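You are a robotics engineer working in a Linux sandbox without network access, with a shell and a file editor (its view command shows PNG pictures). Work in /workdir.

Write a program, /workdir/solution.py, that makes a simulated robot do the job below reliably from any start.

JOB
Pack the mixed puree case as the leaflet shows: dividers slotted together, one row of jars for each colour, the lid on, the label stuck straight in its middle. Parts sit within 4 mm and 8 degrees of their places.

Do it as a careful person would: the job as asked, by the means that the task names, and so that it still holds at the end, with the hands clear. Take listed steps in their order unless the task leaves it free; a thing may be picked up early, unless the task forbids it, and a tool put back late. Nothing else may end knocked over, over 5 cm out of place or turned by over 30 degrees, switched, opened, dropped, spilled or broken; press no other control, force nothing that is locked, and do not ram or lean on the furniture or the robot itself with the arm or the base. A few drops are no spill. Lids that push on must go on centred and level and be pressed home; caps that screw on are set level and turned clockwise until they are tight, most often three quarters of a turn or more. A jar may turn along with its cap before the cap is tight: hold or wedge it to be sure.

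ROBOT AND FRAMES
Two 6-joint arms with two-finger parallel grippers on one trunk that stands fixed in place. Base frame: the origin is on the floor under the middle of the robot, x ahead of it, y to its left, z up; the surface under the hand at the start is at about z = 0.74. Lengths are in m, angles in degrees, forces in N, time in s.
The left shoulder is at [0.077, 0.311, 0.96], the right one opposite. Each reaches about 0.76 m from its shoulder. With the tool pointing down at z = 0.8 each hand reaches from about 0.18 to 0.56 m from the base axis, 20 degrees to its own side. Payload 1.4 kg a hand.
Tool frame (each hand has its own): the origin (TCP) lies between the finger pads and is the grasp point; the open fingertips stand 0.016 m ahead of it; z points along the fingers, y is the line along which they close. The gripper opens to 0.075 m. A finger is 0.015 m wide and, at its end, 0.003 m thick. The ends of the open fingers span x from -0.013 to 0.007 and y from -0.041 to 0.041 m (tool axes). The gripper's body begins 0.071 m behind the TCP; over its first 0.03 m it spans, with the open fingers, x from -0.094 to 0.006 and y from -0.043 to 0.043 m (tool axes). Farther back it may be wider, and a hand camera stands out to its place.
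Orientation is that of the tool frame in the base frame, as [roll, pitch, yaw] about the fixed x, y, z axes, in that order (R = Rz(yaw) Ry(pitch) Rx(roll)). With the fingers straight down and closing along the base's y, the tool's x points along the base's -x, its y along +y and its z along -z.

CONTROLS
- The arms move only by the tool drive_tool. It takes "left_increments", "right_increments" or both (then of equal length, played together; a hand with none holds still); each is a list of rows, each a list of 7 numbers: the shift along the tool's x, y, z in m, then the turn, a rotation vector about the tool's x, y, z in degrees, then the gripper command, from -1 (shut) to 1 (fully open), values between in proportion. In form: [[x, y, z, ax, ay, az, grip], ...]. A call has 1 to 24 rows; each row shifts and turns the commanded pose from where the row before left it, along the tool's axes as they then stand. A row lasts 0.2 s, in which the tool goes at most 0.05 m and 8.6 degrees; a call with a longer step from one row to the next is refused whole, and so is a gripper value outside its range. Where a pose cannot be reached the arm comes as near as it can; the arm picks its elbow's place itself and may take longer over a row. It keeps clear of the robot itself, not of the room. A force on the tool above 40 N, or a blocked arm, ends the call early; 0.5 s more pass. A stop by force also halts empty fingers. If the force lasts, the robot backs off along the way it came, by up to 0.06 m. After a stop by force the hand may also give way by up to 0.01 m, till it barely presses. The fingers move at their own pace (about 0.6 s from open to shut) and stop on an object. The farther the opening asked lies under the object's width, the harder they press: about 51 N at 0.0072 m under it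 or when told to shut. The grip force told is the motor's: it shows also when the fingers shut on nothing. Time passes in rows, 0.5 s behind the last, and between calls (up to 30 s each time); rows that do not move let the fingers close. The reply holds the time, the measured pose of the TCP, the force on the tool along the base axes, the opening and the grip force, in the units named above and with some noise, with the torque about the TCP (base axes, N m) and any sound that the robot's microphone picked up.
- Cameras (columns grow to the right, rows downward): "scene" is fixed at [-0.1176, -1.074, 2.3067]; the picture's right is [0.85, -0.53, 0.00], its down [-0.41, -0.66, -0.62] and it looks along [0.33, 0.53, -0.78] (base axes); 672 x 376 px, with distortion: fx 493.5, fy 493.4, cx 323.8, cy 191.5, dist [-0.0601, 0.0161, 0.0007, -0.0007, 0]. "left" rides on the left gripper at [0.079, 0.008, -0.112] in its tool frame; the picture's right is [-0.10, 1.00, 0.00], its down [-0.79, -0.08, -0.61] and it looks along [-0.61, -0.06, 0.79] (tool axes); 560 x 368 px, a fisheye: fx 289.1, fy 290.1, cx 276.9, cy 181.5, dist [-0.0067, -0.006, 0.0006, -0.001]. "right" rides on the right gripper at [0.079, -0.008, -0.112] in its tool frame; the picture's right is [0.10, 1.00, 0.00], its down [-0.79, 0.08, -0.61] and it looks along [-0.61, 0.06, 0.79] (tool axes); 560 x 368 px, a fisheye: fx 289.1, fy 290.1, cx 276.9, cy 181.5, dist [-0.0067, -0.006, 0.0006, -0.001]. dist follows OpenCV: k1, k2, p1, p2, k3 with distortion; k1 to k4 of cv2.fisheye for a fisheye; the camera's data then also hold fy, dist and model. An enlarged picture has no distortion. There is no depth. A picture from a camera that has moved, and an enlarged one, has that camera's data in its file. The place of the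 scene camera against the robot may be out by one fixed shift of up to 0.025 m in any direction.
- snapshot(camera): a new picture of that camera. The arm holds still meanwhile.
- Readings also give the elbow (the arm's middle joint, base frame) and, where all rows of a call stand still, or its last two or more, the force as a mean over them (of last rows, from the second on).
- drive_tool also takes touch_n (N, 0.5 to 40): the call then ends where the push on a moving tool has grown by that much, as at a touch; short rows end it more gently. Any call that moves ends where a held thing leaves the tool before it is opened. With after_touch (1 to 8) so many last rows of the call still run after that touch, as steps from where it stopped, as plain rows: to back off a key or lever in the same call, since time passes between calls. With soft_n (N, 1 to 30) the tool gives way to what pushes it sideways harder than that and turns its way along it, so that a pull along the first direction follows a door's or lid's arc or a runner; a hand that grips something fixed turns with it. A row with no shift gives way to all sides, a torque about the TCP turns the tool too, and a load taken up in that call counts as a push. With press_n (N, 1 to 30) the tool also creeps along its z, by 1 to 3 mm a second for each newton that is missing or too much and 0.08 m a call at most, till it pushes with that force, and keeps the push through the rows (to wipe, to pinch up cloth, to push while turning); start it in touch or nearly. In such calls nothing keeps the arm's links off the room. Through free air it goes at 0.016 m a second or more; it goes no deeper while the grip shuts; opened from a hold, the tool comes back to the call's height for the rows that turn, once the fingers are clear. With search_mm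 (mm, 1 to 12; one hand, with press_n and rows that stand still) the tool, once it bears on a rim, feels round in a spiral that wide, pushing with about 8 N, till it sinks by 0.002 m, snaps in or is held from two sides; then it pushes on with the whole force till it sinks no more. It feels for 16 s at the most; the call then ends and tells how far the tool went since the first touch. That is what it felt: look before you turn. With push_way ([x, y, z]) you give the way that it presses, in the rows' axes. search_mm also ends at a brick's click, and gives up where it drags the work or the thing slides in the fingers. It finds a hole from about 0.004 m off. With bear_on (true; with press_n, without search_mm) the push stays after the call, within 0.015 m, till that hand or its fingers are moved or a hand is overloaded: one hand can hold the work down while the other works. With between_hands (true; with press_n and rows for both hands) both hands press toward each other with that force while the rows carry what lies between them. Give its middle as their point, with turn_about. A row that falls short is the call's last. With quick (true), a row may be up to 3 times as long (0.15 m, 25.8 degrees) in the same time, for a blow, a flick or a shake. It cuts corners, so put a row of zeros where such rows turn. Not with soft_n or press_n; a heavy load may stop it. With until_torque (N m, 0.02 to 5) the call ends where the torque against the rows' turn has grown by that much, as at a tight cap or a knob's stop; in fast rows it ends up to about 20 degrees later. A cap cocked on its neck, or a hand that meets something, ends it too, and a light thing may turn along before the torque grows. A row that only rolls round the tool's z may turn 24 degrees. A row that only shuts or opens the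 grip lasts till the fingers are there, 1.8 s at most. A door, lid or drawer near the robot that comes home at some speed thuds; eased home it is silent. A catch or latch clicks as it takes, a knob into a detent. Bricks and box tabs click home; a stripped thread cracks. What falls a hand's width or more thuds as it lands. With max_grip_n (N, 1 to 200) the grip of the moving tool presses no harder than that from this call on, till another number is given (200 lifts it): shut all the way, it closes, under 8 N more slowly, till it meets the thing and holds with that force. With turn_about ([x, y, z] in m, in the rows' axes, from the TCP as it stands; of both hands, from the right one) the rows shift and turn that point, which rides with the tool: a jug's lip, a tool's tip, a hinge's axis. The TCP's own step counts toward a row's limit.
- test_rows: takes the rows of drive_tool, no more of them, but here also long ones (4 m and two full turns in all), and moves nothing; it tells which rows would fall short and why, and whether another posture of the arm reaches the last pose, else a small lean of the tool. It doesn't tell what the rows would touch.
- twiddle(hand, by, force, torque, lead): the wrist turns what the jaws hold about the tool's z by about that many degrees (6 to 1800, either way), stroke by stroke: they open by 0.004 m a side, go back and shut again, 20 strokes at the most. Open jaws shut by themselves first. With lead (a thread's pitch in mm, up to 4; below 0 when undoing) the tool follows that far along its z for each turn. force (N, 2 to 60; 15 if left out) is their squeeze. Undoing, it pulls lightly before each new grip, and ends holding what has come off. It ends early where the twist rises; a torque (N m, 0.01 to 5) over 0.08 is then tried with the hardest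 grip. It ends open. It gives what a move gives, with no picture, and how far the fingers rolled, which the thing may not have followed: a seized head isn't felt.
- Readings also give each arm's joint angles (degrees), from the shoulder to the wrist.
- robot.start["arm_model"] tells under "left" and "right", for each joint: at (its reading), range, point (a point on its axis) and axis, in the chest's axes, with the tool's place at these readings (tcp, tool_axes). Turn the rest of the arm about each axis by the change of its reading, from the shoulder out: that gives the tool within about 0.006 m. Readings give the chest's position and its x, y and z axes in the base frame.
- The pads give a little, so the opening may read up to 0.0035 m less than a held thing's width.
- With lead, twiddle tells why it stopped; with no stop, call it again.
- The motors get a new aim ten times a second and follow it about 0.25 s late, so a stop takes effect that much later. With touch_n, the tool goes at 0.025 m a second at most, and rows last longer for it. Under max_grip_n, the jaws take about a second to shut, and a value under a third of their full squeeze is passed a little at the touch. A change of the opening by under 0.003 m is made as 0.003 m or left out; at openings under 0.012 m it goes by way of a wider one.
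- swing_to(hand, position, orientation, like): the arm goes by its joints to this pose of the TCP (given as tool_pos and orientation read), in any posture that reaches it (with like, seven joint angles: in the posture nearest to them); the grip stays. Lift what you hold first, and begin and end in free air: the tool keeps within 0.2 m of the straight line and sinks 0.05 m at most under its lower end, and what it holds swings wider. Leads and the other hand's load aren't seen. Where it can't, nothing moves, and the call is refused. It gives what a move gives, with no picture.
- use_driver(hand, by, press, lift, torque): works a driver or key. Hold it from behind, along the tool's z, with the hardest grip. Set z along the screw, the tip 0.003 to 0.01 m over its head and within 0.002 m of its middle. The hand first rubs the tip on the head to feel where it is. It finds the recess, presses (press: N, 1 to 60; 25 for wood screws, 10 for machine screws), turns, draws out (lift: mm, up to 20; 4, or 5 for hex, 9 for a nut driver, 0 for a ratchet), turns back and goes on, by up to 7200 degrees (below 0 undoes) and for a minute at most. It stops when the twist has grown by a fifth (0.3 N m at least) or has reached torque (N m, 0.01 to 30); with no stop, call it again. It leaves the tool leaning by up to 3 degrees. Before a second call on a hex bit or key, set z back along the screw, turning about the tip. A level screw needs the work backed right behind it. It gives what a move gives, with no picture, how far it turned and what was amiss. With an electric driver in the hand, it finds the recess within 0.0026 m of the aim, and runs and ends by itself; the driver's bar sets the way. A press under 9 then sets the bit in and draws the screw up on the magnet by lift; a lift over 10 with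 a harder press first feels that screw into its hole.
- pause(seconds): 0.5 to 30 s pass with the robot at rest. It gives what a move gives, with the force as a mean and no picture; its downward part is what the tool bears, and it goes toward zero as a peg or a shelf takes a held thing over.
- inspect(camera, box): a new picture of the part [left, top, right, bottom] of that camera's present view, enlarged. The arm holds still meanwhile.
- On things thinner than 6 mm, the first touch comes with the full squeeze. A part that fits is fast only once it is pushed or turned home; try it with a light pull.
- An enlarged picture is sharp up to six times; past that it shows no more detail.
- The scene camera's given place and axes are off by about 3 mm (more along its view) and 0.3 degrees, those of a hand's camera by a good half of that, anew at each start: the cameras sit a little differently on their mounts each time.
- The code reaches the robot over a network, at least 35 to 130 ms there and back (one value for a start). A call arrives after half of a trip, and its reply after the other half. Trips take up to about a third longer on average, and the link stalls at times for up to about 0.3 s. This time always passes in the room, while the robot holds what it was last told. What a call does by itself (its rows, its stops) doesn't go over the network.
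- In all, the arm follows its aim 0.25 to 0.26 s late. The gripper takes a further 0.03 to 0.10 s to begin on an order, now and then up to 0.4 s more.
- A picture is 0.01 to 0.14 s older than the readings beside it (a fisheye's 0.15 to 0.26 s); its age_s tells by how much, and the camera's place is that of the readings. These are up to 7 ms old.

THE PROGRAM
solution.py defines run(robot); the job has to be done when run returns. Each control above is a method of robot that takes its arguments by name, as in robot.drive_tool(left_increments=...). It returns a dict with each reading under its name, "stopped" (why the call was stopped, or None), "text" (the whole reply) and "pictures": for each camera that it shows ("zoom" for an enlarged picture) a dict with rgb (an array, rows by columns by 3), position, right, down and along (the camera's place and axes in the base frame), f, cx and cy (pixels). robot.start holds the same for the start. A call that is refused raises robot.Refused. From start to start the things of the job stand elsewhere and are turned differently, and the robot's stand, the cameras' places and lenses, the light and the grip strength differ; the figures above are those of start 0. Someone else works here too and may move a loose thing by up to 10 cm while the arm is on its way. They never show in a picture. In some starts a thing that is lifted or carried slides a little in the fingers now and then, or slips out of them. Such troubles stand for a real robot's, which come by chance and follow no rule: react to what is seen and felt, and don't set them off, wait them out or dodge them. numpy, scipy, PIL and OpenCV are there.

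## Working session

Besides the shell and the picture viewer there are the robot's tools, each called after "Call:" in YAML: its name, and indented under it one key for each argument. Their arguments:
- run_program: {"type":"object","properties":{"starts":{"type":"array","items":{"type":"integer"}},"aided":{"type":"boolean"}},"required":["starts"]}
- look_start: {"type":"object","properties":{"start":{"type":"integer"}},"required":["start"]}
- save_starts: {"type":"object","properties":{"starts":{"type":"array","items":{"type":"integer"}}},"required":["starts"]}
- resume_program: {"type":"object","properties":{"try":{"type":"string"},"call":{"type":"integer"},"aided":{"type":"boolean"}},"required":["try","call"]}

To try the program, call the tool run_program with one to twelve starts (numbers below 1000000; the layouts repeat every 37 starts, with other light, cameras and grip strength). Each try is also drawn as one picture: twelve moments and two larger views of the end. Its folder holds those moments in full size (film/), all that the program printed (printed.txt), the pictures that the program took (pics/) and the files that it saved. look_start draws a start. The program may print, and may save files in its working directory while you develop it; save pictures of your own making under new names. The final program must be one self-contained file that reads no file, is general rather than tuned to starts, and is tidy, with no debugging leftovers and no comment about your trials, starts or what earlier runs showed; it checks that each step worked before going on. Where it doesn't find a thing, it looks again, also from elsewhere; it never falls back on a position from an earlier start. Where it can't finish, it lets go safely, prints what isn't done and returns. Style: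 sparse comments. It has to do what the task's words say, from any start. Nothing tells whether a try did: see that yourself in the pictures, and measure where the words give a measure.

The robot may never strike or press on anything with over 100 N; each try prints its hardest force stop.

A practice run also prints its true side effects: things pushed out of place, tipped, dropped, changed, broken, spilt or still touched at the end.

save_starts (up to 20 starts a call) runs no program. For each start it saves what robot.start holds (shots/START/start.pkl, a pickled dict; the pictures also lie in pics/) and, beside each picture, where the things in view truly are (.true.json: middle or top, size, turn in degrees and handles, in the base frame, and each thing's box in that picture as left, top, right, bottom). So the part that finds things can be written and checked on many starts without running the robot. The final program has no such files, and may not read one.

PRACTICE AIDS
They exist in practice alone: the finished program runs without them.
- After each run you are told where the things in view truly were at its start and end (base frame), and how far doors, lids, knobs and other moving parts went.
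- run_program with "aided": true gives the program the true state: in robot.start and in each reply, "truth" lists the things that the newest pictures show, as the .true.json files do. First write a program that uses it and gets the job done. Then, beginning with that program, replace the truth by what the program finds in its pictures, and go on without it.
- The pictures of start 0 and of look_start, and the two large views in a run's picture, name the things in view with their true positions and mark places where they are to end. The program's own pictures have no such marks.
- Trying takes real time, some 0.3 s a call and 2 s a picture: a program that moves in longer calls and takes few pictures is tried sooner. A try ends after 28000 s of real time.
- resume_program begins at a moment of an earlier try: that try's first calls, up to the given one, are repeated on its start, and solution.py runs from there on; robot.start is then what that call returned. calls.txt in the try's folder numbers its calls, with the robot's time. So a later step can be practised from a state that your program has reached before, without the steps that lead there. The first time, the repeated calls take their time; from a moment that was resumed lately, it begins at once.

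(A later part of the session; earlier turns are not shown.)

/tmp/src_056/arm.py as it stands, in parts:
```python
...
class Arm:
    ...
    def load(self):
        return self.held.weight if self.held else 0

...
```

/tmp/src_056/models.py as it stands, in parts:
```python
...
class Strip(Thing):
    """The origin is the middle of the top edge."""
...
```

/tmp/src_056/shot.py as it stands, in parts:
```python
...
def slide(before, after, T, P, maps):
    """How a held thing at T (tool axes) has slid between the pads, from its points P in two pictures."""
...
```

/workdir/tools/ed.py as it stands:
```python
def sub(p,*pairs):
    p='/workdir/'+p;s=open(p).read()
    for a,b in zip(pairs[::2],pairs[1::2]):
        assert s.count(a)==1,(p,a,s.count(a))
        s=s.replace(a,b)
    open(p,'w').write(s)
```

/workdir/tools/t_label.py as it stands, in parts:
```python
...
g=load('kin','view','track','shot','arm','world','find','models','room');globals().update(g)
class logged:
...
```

View /tmp/m.png

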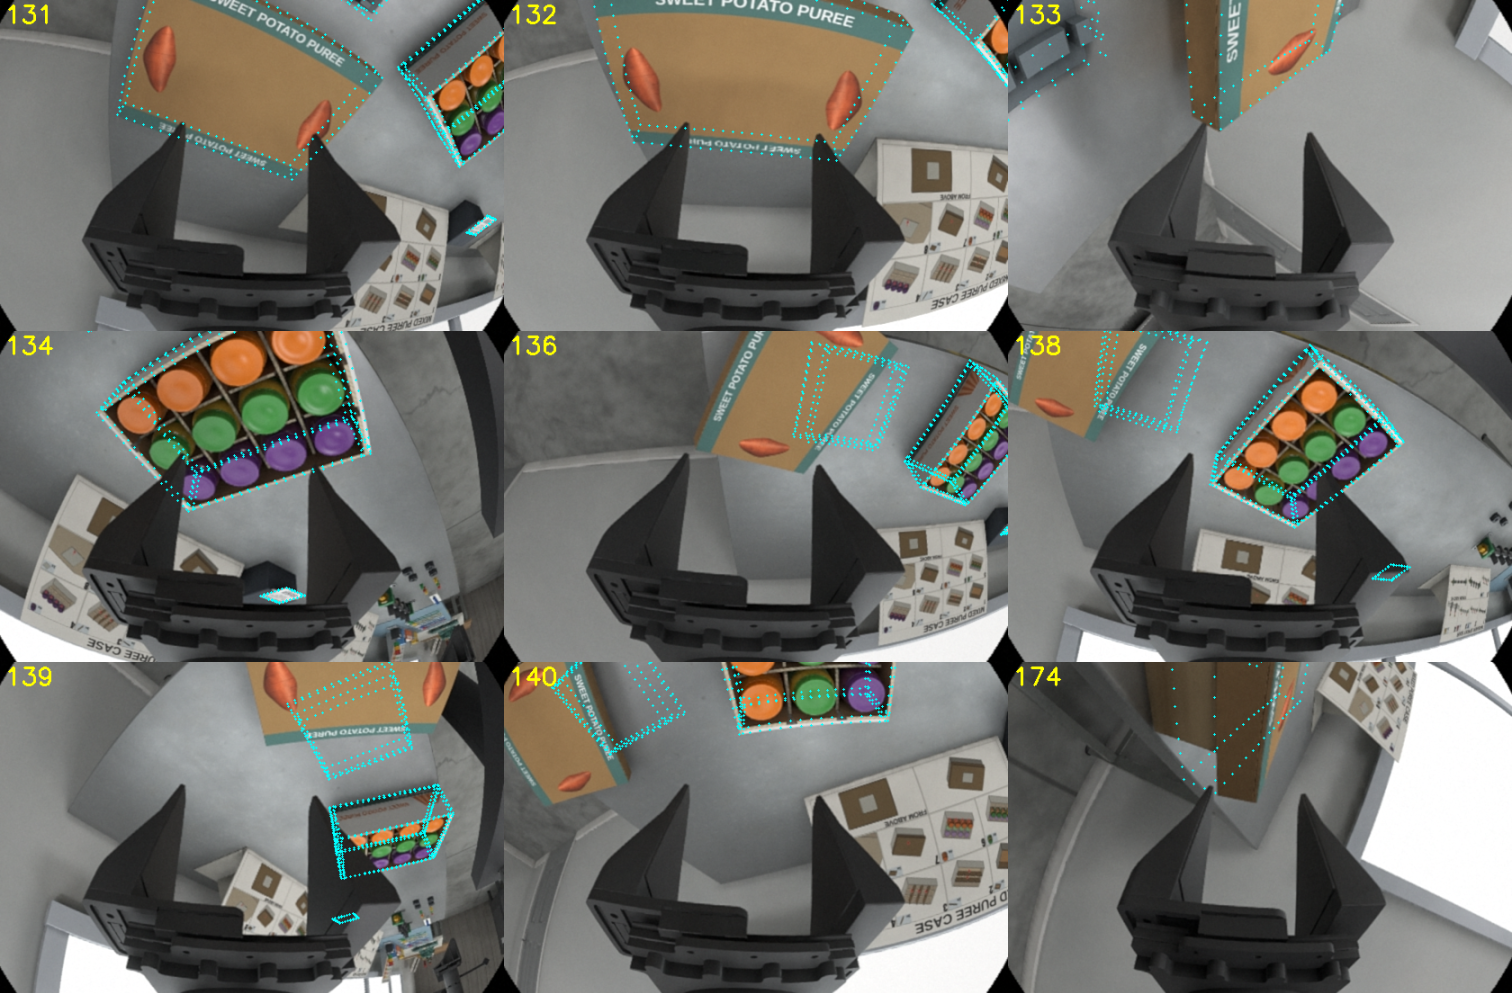

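```bash
cd /workdir; for s in 37 40 43 44 46 48 50; do echo == $s; grep -E " (laid|lay|hover|sight|note label plan|note pin) " runs/056_start$s/log.txt | sed -E 's/ n[0-9]+\/[0-9]+ odd[0-9.]+ d\[[^]]*\] \[[^]]*\]//g' | grep -v hover | cut -c1-110 | awk '{printf "%s\n",$0}' | tail -15 | sed -E 's/^#[0-9]+\///' | paste -sd' ' | sed -E 's/  +/ /g' | cut -c1-1100; done
```

```text
== 37
879 sight (-0.0016 0.0392 -0.0003|[-15. -0. 0.]) 879 lay 29.58 [0. 0. 0.] [0.9 0.3 1.3] 883 sight (0.0004 0.0376 0.0001|[-10.4 -0.1 -0.4]) 883 lay 20.34 [ 0.6 -1.3 0. ] [-0.3 0.4 -0.4] 889 sight (-0.0002 0.0377 0.0000|[-6.4 -0.1 -0.5]) 889 lay 11.09 [ 0.5 -1.3 0. ] [0.5 0.5 1.7] 892 sight (-0.0003 0.0383 0.0000|[-2.3 -0. -0.5]) 892 lay 0 [ 0.3 -1.4 0. ] [ 0.2 -0. -0.6] 894 sight (0.0004 0.0382 0.0000|[-1.5 -0. -0.3]) 894 lay 0 [ 0.4 -1.7 0. ] [-0.4 -0.2 -0.8] 894 note pin (0.5073 -0.0670 0.8344|[-180. 24. -92.4]) 908 sight (0.0019 0.0374 0.0012|[ 0.9 0.6 -0.3]) 908 laid (0.0017 -0.0006 0.0005|[ 0.9 0.6 -0.3]) 963 sight (0.0018 0.0374 0.0010|[ 0.8 0.5 -0.3]) 963 laid (0.0016 -0.0006 0.0005|[ 0.8 0.5 -0.3])
== 40
882 sight (0.0008 0.0421 -0.0014|[-19.4 -0. -0.2]) 882 lay 38.12 [0. 0. 0.] [ 0.1 -0.1 0. ] 888 sight (-0.0014 0.0389 -0.0002|[-13.4 -0.1 -0.4]) 888 lay 26.2 [-0.7 -3. 0. ] [ 1.7 -1.2 1.7] 894 sight (-0.0012 0.0390 -0.0001|[-8.1 -0. -0.4]) 894 lay 14.29 [-1. -2.8 0. ] [ 0.6 -0.1 0.1] 900 sight (-0.0021 0.0408 0.0000|[-0.7 0. -0.3]) 900 lay 0 [-0.5 -3. 0. ] [ 1.5 -1.7 0.9] 906 sight (-0.0021 0.0408 0.0000|[-1. 0. -0.3]) 906 lay 0 [-0.1 -3. 0. ] [ 1.4 -1.3 0.2] 906 note pin (0.5384 -0.0540 0.8344|[-180. 32. -92.5]) 920 sight (-0.0021 0.0402 0.0010|[ 0.7 -0.7 -0.5]) 920 laid (-0.0024 0.0022 0.0005|[ 0.7 -0.7 -0.5]) 975 sight (-0.0021 0.0403 0.0009|[ 0.6 -0.7 -0.4]) 975 laid (-0.0024 0.0023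 0.0005|[ 0.6 -0.7 -0.4])
== 43
976 sight (-0.0010 0.0401 -0.0005|[-15. 0.1 0.4]) 976 lay 29.52 [0. 0. 0.] [ 0.2 0.3 -0.9] 978 sight (-0.0005 0.0393 -0.0002|[-10.3 0.1 0.8]) 978 lay 20.29 [ 0.7 -1.9 0. ] [ 0. 0.4 -0.1] 984 sight (0.0008 0.0383 -0.0000|[-6.1 0.1 0.5]) 984 lay 11.07 [ 1. -3. 0.] [-0.8 0.1 0.3] 989 sight (-0.0004 0.0386 0.0000|[-2.1 0. 0.6]) 989 lay 0 [ 1.1 -3. 0. ] [ 0.6 -0.1 -0. ] 995 sight (0.0017 0.0386 0.0000|[ 0.3 -0. 0.6]) 995 lay 0 [ 0.9 -3. 0. ] [-2. 0.3 -1.1] 995 note pin (0.4490 -0.0434 0.8343|[-180. 16. -86.7]) 1012 sight (0.0024 0.0376 0.0012|[ 0.9 -0.1 0.7]) 1012 laid (0.0029 -0.0004 0.0006|[ 0.9 -0.1 0.7]) 1067 sight (0.0023 0.0376 0.0012|[ 0.9 -0.1 0.8]) 1067 laid (0.0028 -0.0004 0.0006|[ 0.9 -0.1 0.8])
== 44
962 sight (-0.0007 0.0381 -0.0000|[-13.3 0.1 0.5]) 962 lay 25.73 [0. 0. 0.] [ 0.6 0. -0.5] 967 sight (0.0002 0.0388 -0.0001|[-9.2 0.1 0.6]) 967 lay 17.69 [ 0.1 -0.1 0. ] [-0.3 0.1 0.7] 969 sight (-0.0007 0.0383 -0.0000|[-5.3 0.1 0.5]) 969 lay 9.648 [ 0.2 -0.8 0. ] [ 0.6 0. -0.8] 971 sight (-0.0000 0.0381 0.0000|[-2.2 0.1 0.5]) 971 lay 0 [ 0.3 -1.1 0. ] [0.1 0.5 0.1] 973 sight (0.0002 0.0381 0.0000|[-2.4 0.1 0.6]) 973 lay 0 [ 0.2 -1.6 0. ] [-0.1 0.2 0.7] 973 note pin (0.3446 -0.0515 0.8345|[-180. 16. -138.9]) 986 sight (0.0005 0.0377 0.0001|[-0.8 0.6 0.5]) 986 laid (0.0008 -0.0003 0.0006|[-0.8 0.6 0.5]) 1041 sight (0.0006 0.0377 0.0002|[-0.7 0.6 0.5]) 1041 laid (0.0009 -0.0003 0.0006|[-0.7 0.6 0.5])
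== 46
932 sight (-0.0010 0.0383 -0.0001|[-15.7 0.1 0.5]) 932 lay 28.9 [0. 0. 0.] [-0.2 0.5 0.6] 938 sight (0.0016 0.0378 0.0000|[-9.7 0.1 0.6]) 938 lay 19.87 [ 1. -0.7 0. ] [-1.7 1.1 1.6] 944 sight (-0.0011 0.0387 -0.0001|[-6.6 0.1 0.7]) 944 lay 10.84 [ 1.1 -1.4 0. ] [ 1.1 -0.3 -0.7] 947 sight (0.0010 0.0385 0.0000|[-1. 0.1 0.6]) 947 lay 0 [ 1.1 -1.7 0. ] [-0.4 0.1 0.3] 949 sight (0.0005 0.0386 0.0000|[-1.3 0.1 0.6]) 949 lay 0 [ 0.6 -2.1 0. ] [-0.4 -0.4 0.3] 949 note pin (0.4471 -0.0949 0.8342|[-180. 16. -152.1]) 962 sight (-0.0003 0.0378 0.0002|[-0.5 0.7 0.9]) 962 laid (0.0003 -0.0002 0.0005|[-0.5 0.7 0.9]) 1017 sight (-0.0004 0.0378 0.0002|[-0.5 0.7 0.9]) 1017 laid (0.0002 -0.0002 0.0005|[-0.5 0.7 0.9])
== 48
968 sight (-0.0002 0.0352 0.0007|[-14.4 0.2 1.1]) 968 lay 28.09 [0. 0. 0.] [ 0.6 -0.1 -0.3] 970 sight (-0.0012 0.0388 -0.0001|[-9.8 0.2 1.2]) 970 lay 19.31 [-0.3 2.3 0. ] [0.5 0.3 0.7] 972 sight (-0.0012 0.0382 -0.0000|[-5.1 0. 1.4]) 972 lay 10.53 [0.3 1.4 0. ] [-0.3 -0.5 -0.6] 978 sight (0.0003 0.0404 0.0000|[-2.1 -0.1 0.3]) 978 lay 0 [1.5 1.6 0. ] [-0.4 -0.2 -0.7] 984 sight (-0.0001 0.0396 0.0000|[-0.7 -0. 0.3]) 984 lay 0 [ 1.6 -0.2 0. ] [ 0.6 0. -0.1] 984 note pin (0.5178 -0.1467 0.8344|[-180. 16. -101.6]) 999 sight (-0.0013 0.0385 0.0011|[0.8 0.4 0.6]) 999 laid (-0.0009 0.0006 0.0006|[0.8 0.4 0.6]) 1054 sight (-0.0013 0.0385 0.0011|[0.8 0.3 0.6]) 1054 laid (-0.0009 0.0005 0.0006|[0.8 0.3 0.6])
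== 50
1045 sight (-0.0006 0.0403 -0.0006|[-15. 0. 0.2]) 1045 lay 28.77 [0. 0. 0.] [-0.2 0.5 -0.2] 1051 sight (0.0007 0.0394 -0.0002|[-10.3 0. 0.3]) 1051 lay 19.78 [ 0.6 -2.3 0. ] [-0.9 -0.6 -0.1] 1057 sight (-0.0004 0.0385 -0.0000|[-6.3 0. 0.5]) 1057 lay 10.79 [ 0.8 -3. 0. ] [ 2.1 -0.7 1.2] 1063 sight (-0.0026 0.0390 0.0000|[-0. -0. 0.3]) 1063 lay 0 [-0.6 -2.8 0. ] [1.3 0.5 1.6] 1069 sight (-0.0027 0.0390 0.0000|[-0.1 -0. 0.2]) 1069 lay 0 [ 0.5 -3. 0. ] [ 2.9 -1. 1.3] 1069 note pin (0.4824 -0.1836 0.8344|[-180. 32. -134.4]) 1088 sight (-0.0032 0.0383 0.0013|[ 0.9 -0.1 0.6]) 1088 laid (-0.0028 0.0003 0.0007|[ 0.9 -0.1 0.6]) 1143 sight (-0.0031 0.0383 0.0012|[0.8 0. 0.6]) 1143 laid (-0.0027 0.0003 0.0006|[0.8 0. 0.6])
```

```bash
cd /workdir/tools; cat > t_lab.py <<'E'
import pickle,sys,glob,re,numpy as np
np.set_printoptions(precision=1,suppress=True)
for run in sorted(sum([glob.glob('/workdir/runs/%s_*'%p) for p in sys.argv[1:]],[])):
    try: L=pickle.load(open(run+'/log.pkl','rb'))['log']
    except Exception: continue
    m=re.findall(r'laid \((\S+) (\S+) ',open(run+'/log.txt').read())
    if not m: continue
    e=L[-1];tr={t['name']:t for t in e['truth'] or []}
    out=''
    if 'case label' in tr:
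        lab=tr['case label'];a=np.radians(lab['yaw']);R=np.array([[np.cos(a),np.sin(a)],[-np.sin(a),np.cos(a)]])
        for n in('case lid','puree case'):
            if n in tr: out+=' %s %s'%(n,R@(np.array(lab['centre'][:2])-tr[n]['centre'][:2])*1e3)
        out+=' yaw %d'%lab['yaw']
    print(run.split('/')[-1],np.array(m[-1],float)*1e3,out, '' if out else list(tr))
E
timeout 550 python t_lab.py 04 05 049 050 051 056 | sort -u
```

```text
049_start11 [ 1.5 -3.9]  ['puree case', 'long divider strip', 'short divider strip', 'puree jar']
050_start10 [-1.3  0.1]  ['puree case', 'long divider strip', 'short divider strip', 'puree jar']
050_start19 [-0.7  0.2]  case lid [-1. -0.] puree case [ 0. -1.] yaw 178 
051_start1 [ 0.3 -0.8]  ['puree case', 'long divider strip', 'short divider strip', 'puree jar']
051_start14 [1.4 1.5]  ['puree case', 'long divider strip', 'short divider strip', 'puree jar']
051_start16 [ 0.1 -1. ]  ['puree case', 'long divider strip', 'short divider strip', 'puree jar']
051_start18 [0.7 0.5]  ['puree case', 'long divider strip', 'short divider strip', 'puree jar']
056_start37 [ 1.6 -0.6]  ['puree case', 'long divider strip', 'short divider strip', 'puree jar']
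056_start40 [-2.4  2.3]  ['puree case', 'long divider strip', 'short divider strip', 'puree jar']
056_start43 [ 2.8 -0.4]  ['puree case', 'long divider strip', 'short divider strip', 'puree jar']
056_start44 [ 0.9 -0.3]  ['puree case', 'long divider strip', 'short divider strip', 'puree jar']
056_start46 [ 0.2 -0.2]  ['puree case', 'long divider strip', 'short divider strip', 'puree jar']
056_start48 [-0.9  0.5]  ['puree case', 'long divider strip', 'short divider strip', 'puree jar']
056_start50 [-2.7  0.3]  ['puree case', 'long divider strip', 'short divider strip', 'puree jar']
```

```bash
cd /workdir/tools; cat > t_sl2.py <<'E'
from t_label import *
from t_label import g
import os
res=[]
g['LOG']=lambda *a:res.append(a)
cache='/tmp/strip_pairs.pkl'
if not os.path.exists(cache):
    pairs=[]
    for run in sorted(sum([glob.glob('/workdir/runs/%s_*'%p) for p in ('049','050','051','056')],[])):
        try: L=pickle.load(open(run+'/log.pkl','rb'))['log']
        except Exception: continue
        first=None
        for k,e in enumerate(L):
            h=e['held'].get('right')
            if h and 'strip' in h[0] and e['hand']=='right':
                if h[1][2,3]<.81: first=e
                elif first: pairs.append((run.split('/')[-1],k+1,h[0],first,e))
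    pickle.dump(pairs,open(cache,'wb'))
pairs=pickle.load(open(cache,'rb'))
def mk(e):
    S=logged.__new__(logged);S.L=[e];return S[0]
def points(s):
    P=[[x,y,0] for x in np.arange(-s.a-.002,s.a+.003,.001) for y in (-.0022,-.0011,0,.0011,.0022)]
    P+=[[e*s.a,y,-z] for e in(1,-1) for z in np.arange(.001,.02,.001) for y in (-.0022,-.0011,0,.0011,.0022)]
    return np.array(P)
if __name__=='__main__':
  for run,k,name,e0,e1 in pairs:
    s=Strip(0 if 'long' in name else 2);T=e1['in_hand']
    if len(sys.argv)>1 and not any(a in run for a in sys.argv[1:]): continue
    res.clear();M=slide(mk(e0),mk(e1),T,points(s),s.maps)
    r=res[-1]
    if abs(r[1][0])>1.5 or abs(r[1][2])>1.5 or r[3]<.6 or len(sys.argv)>1: print(run,k,name,r[1],'%.2f %.2f'%r[2:],'sign',np.sign(T[1,1]))
E
OMP_NUM_THREADS=1 timeout 560 python t_sl2.py | head -70
```

```text
(no output)
```

```bash
cd /workdir/tools; python - <<'E'
import pickle
p=pickle.load(open('/tmp/strip_pairs.pkl','rb'));print(len(p))
L=pickle.load(open('/workdir/runs/056_start42/log.pkl','rb'))['log']
for k in (29,30,31): print(k+1,{h:(v[0],v[1][2,3]) for h,v in L[k]['held'].items()})
E
```

```text
0
30 {}
31 {}
32 {'right': ('long strip 1', np.float64(0.8862099881057128))}
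```

```bash
cd /workdir/tools; rm /tmp/strip_pairs.pkl; python - <<'E'
from ed import sub
sub('tools/t_sl2.py',"""                if h[1][2,3]<.81: first=e
                elif first: pairs""","""                if not L[k-1]['held']: first=L[k-1]
                if first: pairs""")
E
OMP_NUM_THREADS=1 timeout 560 python t_sl2.py | head -70
```

```text
049_start11 26 long strip 1 [-0.6    0.6    4.469] 0.35 0.48 sign 1.0
049_start11 31 long strip 2 [-1.     0.    -0.344] 0.54 0.55 sign 1.0
049_start11 41 short strip 2 [-2.     0.12   4.126] 0.66 0.71 sign 1.0
049_start13 36 short strip 1 [2.    0.72  0.688] 0.63 0.72 sign 1.0
049_start13 41 short strip 2 [ 1.2    0.    -0.688] 0.47 0.50 sign 1.0
049_start15 26 long strip 1 [0.4   0.72  2.063] 0.56 0.60 sign 1.0
049_start15 31 long strip 2 [-0.4    0.12   1.375] 0.52 0.60 sign 1.0
050_start10 26 long strip 1 [ 0.2    0.12  -0.344] 0.49 0.50 sign 1.0
050_start10 31 long strip 2 [-0.2    0.48  -1.031] 0.29 0.31 sign 1.0
050_start14 26 long strip 1 [-1.     0.    -0.344] 0.39 0.39 sign 1.0
050_start14 31 long strip 2 [ 0.2    0.12  -0.344] 0.49 0.49 sign 1.0
050_start17 26 long strip 1 [ 0.2    0.12  -0.344] 0.47 0.47 sign 1.0
050_start17 31 long strip 2 [-2.4    0.6    5.501] 0.11 0.42 sign 1.0
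050_start17 36 short strip 1 [1.6   0.48  0.344] 0.65 0.67 sign 1.0
050_start19 26 long strip 1 [0. 0. 0.] 0.58 0.59 sign 1.0
050_start19 31 long strip 2 [-0.4  -0.12  0.  ] 0.58 0.59 sign 1.0
050_start19 36 short strip 1 [0.6   0.    0.688] 0.52 0.53 sign 1.0
050_start19 41 short strip 2 [0.6   0.48  3.094] 0.50 0.53 sign 1.0
050_start19 46 short strip 3 [0.6   0.12  1.031] 0.55 0.56 sign 1.0
051_start1 22 long strip 1 [-0.2  0.   0. ] 0.55 0.55 sign 1.0
051_start1 27 long strip 2 [0.2   0.    0.344] 0.49 0.49 sign 1.0
051_start14 26 long strip 1 [-3.4    0.72   3.438] 0.46 0.52 sign 1.0
051_start14 31 long strip 2 [0. 0. 0.] 0.29 0.29 sign 1.0
051_start14 46 short strip 3 [-2.    -0.12  -1.031] 0.57 0.59 sign -1.0
051_start16 32 long strip 1 [-0.2   -0.48   0.344] 0.58 0.59 sign 1.0
051_start16 37 long strip 2 [-1.     0.12  -0.688] 0.39 0.40 sign 1.0
051_start18 42 short strip 3 [ 0.    -0.12   0.344] 0.59 0.60 sign 1.0
051_start6 26 long strip 1 [-1.2   -0.12  -0.344] 0.55 0.56 sign 1.0
051_start7 26 long strip 1 [0.2 0.  0. ] 0.55 0.55 sign 1.0
051_start7 36 short strip 1 [-1.     0.48   5.157] 0.49 0.67 sign 1.0
051_start7 41 short strip 2 [2.4  0.48 2.75] 0.55 0.57 sign 1.0
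056_start37 27 long strip 2 [-1.2   -0.12  -0.344] 0.55 0.56 sign 1.0
056_start39 22 long strip 1 [-2.     0.48   5.157] 0.05 0.22 sign -1.0
056_start39 27 long strip 2 [-0.6   -0.12  -0.344] 0.41 0.41 sign -1.0
056_start39 32 short strip 1 [-0.4  -0.12  0.  ] 0.50 0.52 sign -1.0
056_start40 41 short strip 2 [-1.8    0.48   3.094] 0.56 0.63 sign 1.0
056_start41 38 long strip 1 [ 0.4   -0.12   0.344] 0.37 0.37 sign -1.0
056_start41 43 long strip 2 [-0.4  -0.12  0.  ] 0.33 0.33 sign -1.0
056_start41 53 short strip 2 [1.    0.    1.031] 0.59 0.60 sign -1.0
056_start42 32 long strip 1 [ 7.     0.72  11.689] -0.00 0.57 sign 1.0
056_start42 35 long strip 1 [ 2.4   -0.72  18.909] -0.15 0.32 sign 1.0
056_start44 26 long strip 1 [-0.2  0.   0. ] 0.44 0.44 sign 1.0
056_start45 27 long strip 2 [0.2  0.12 0.  ] 0.48 0.48 sign -1.0
056_start45 32 short strip 1 [-1.    -0.72   0.688] 0.46 0.53 sign -1.0
056_start45 37 short strip 2 [ 0.    -0.12   0.688] 0.56 0.58 sign -1.0
056_start46 37 short strip 2 [-1.8   0.48  2.75] 0.65 0.69 sign 1.0
056_start48 26 long strip 1 [-1.2   -0.12  -0.344] 0.56 0.58 sign 1.0
056_start48 31 long strip 2 [0. 0. 0.] 0.59 0.59 sign 1.0
056_start52 58 long strip 1 [ 4.    -0.12   6.188] 0.39 0.50 sign 1.0
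056_start52 63 long strip 2 [10.4   -0.72  -1.375] 0.24 0.29 sign 1.0
```

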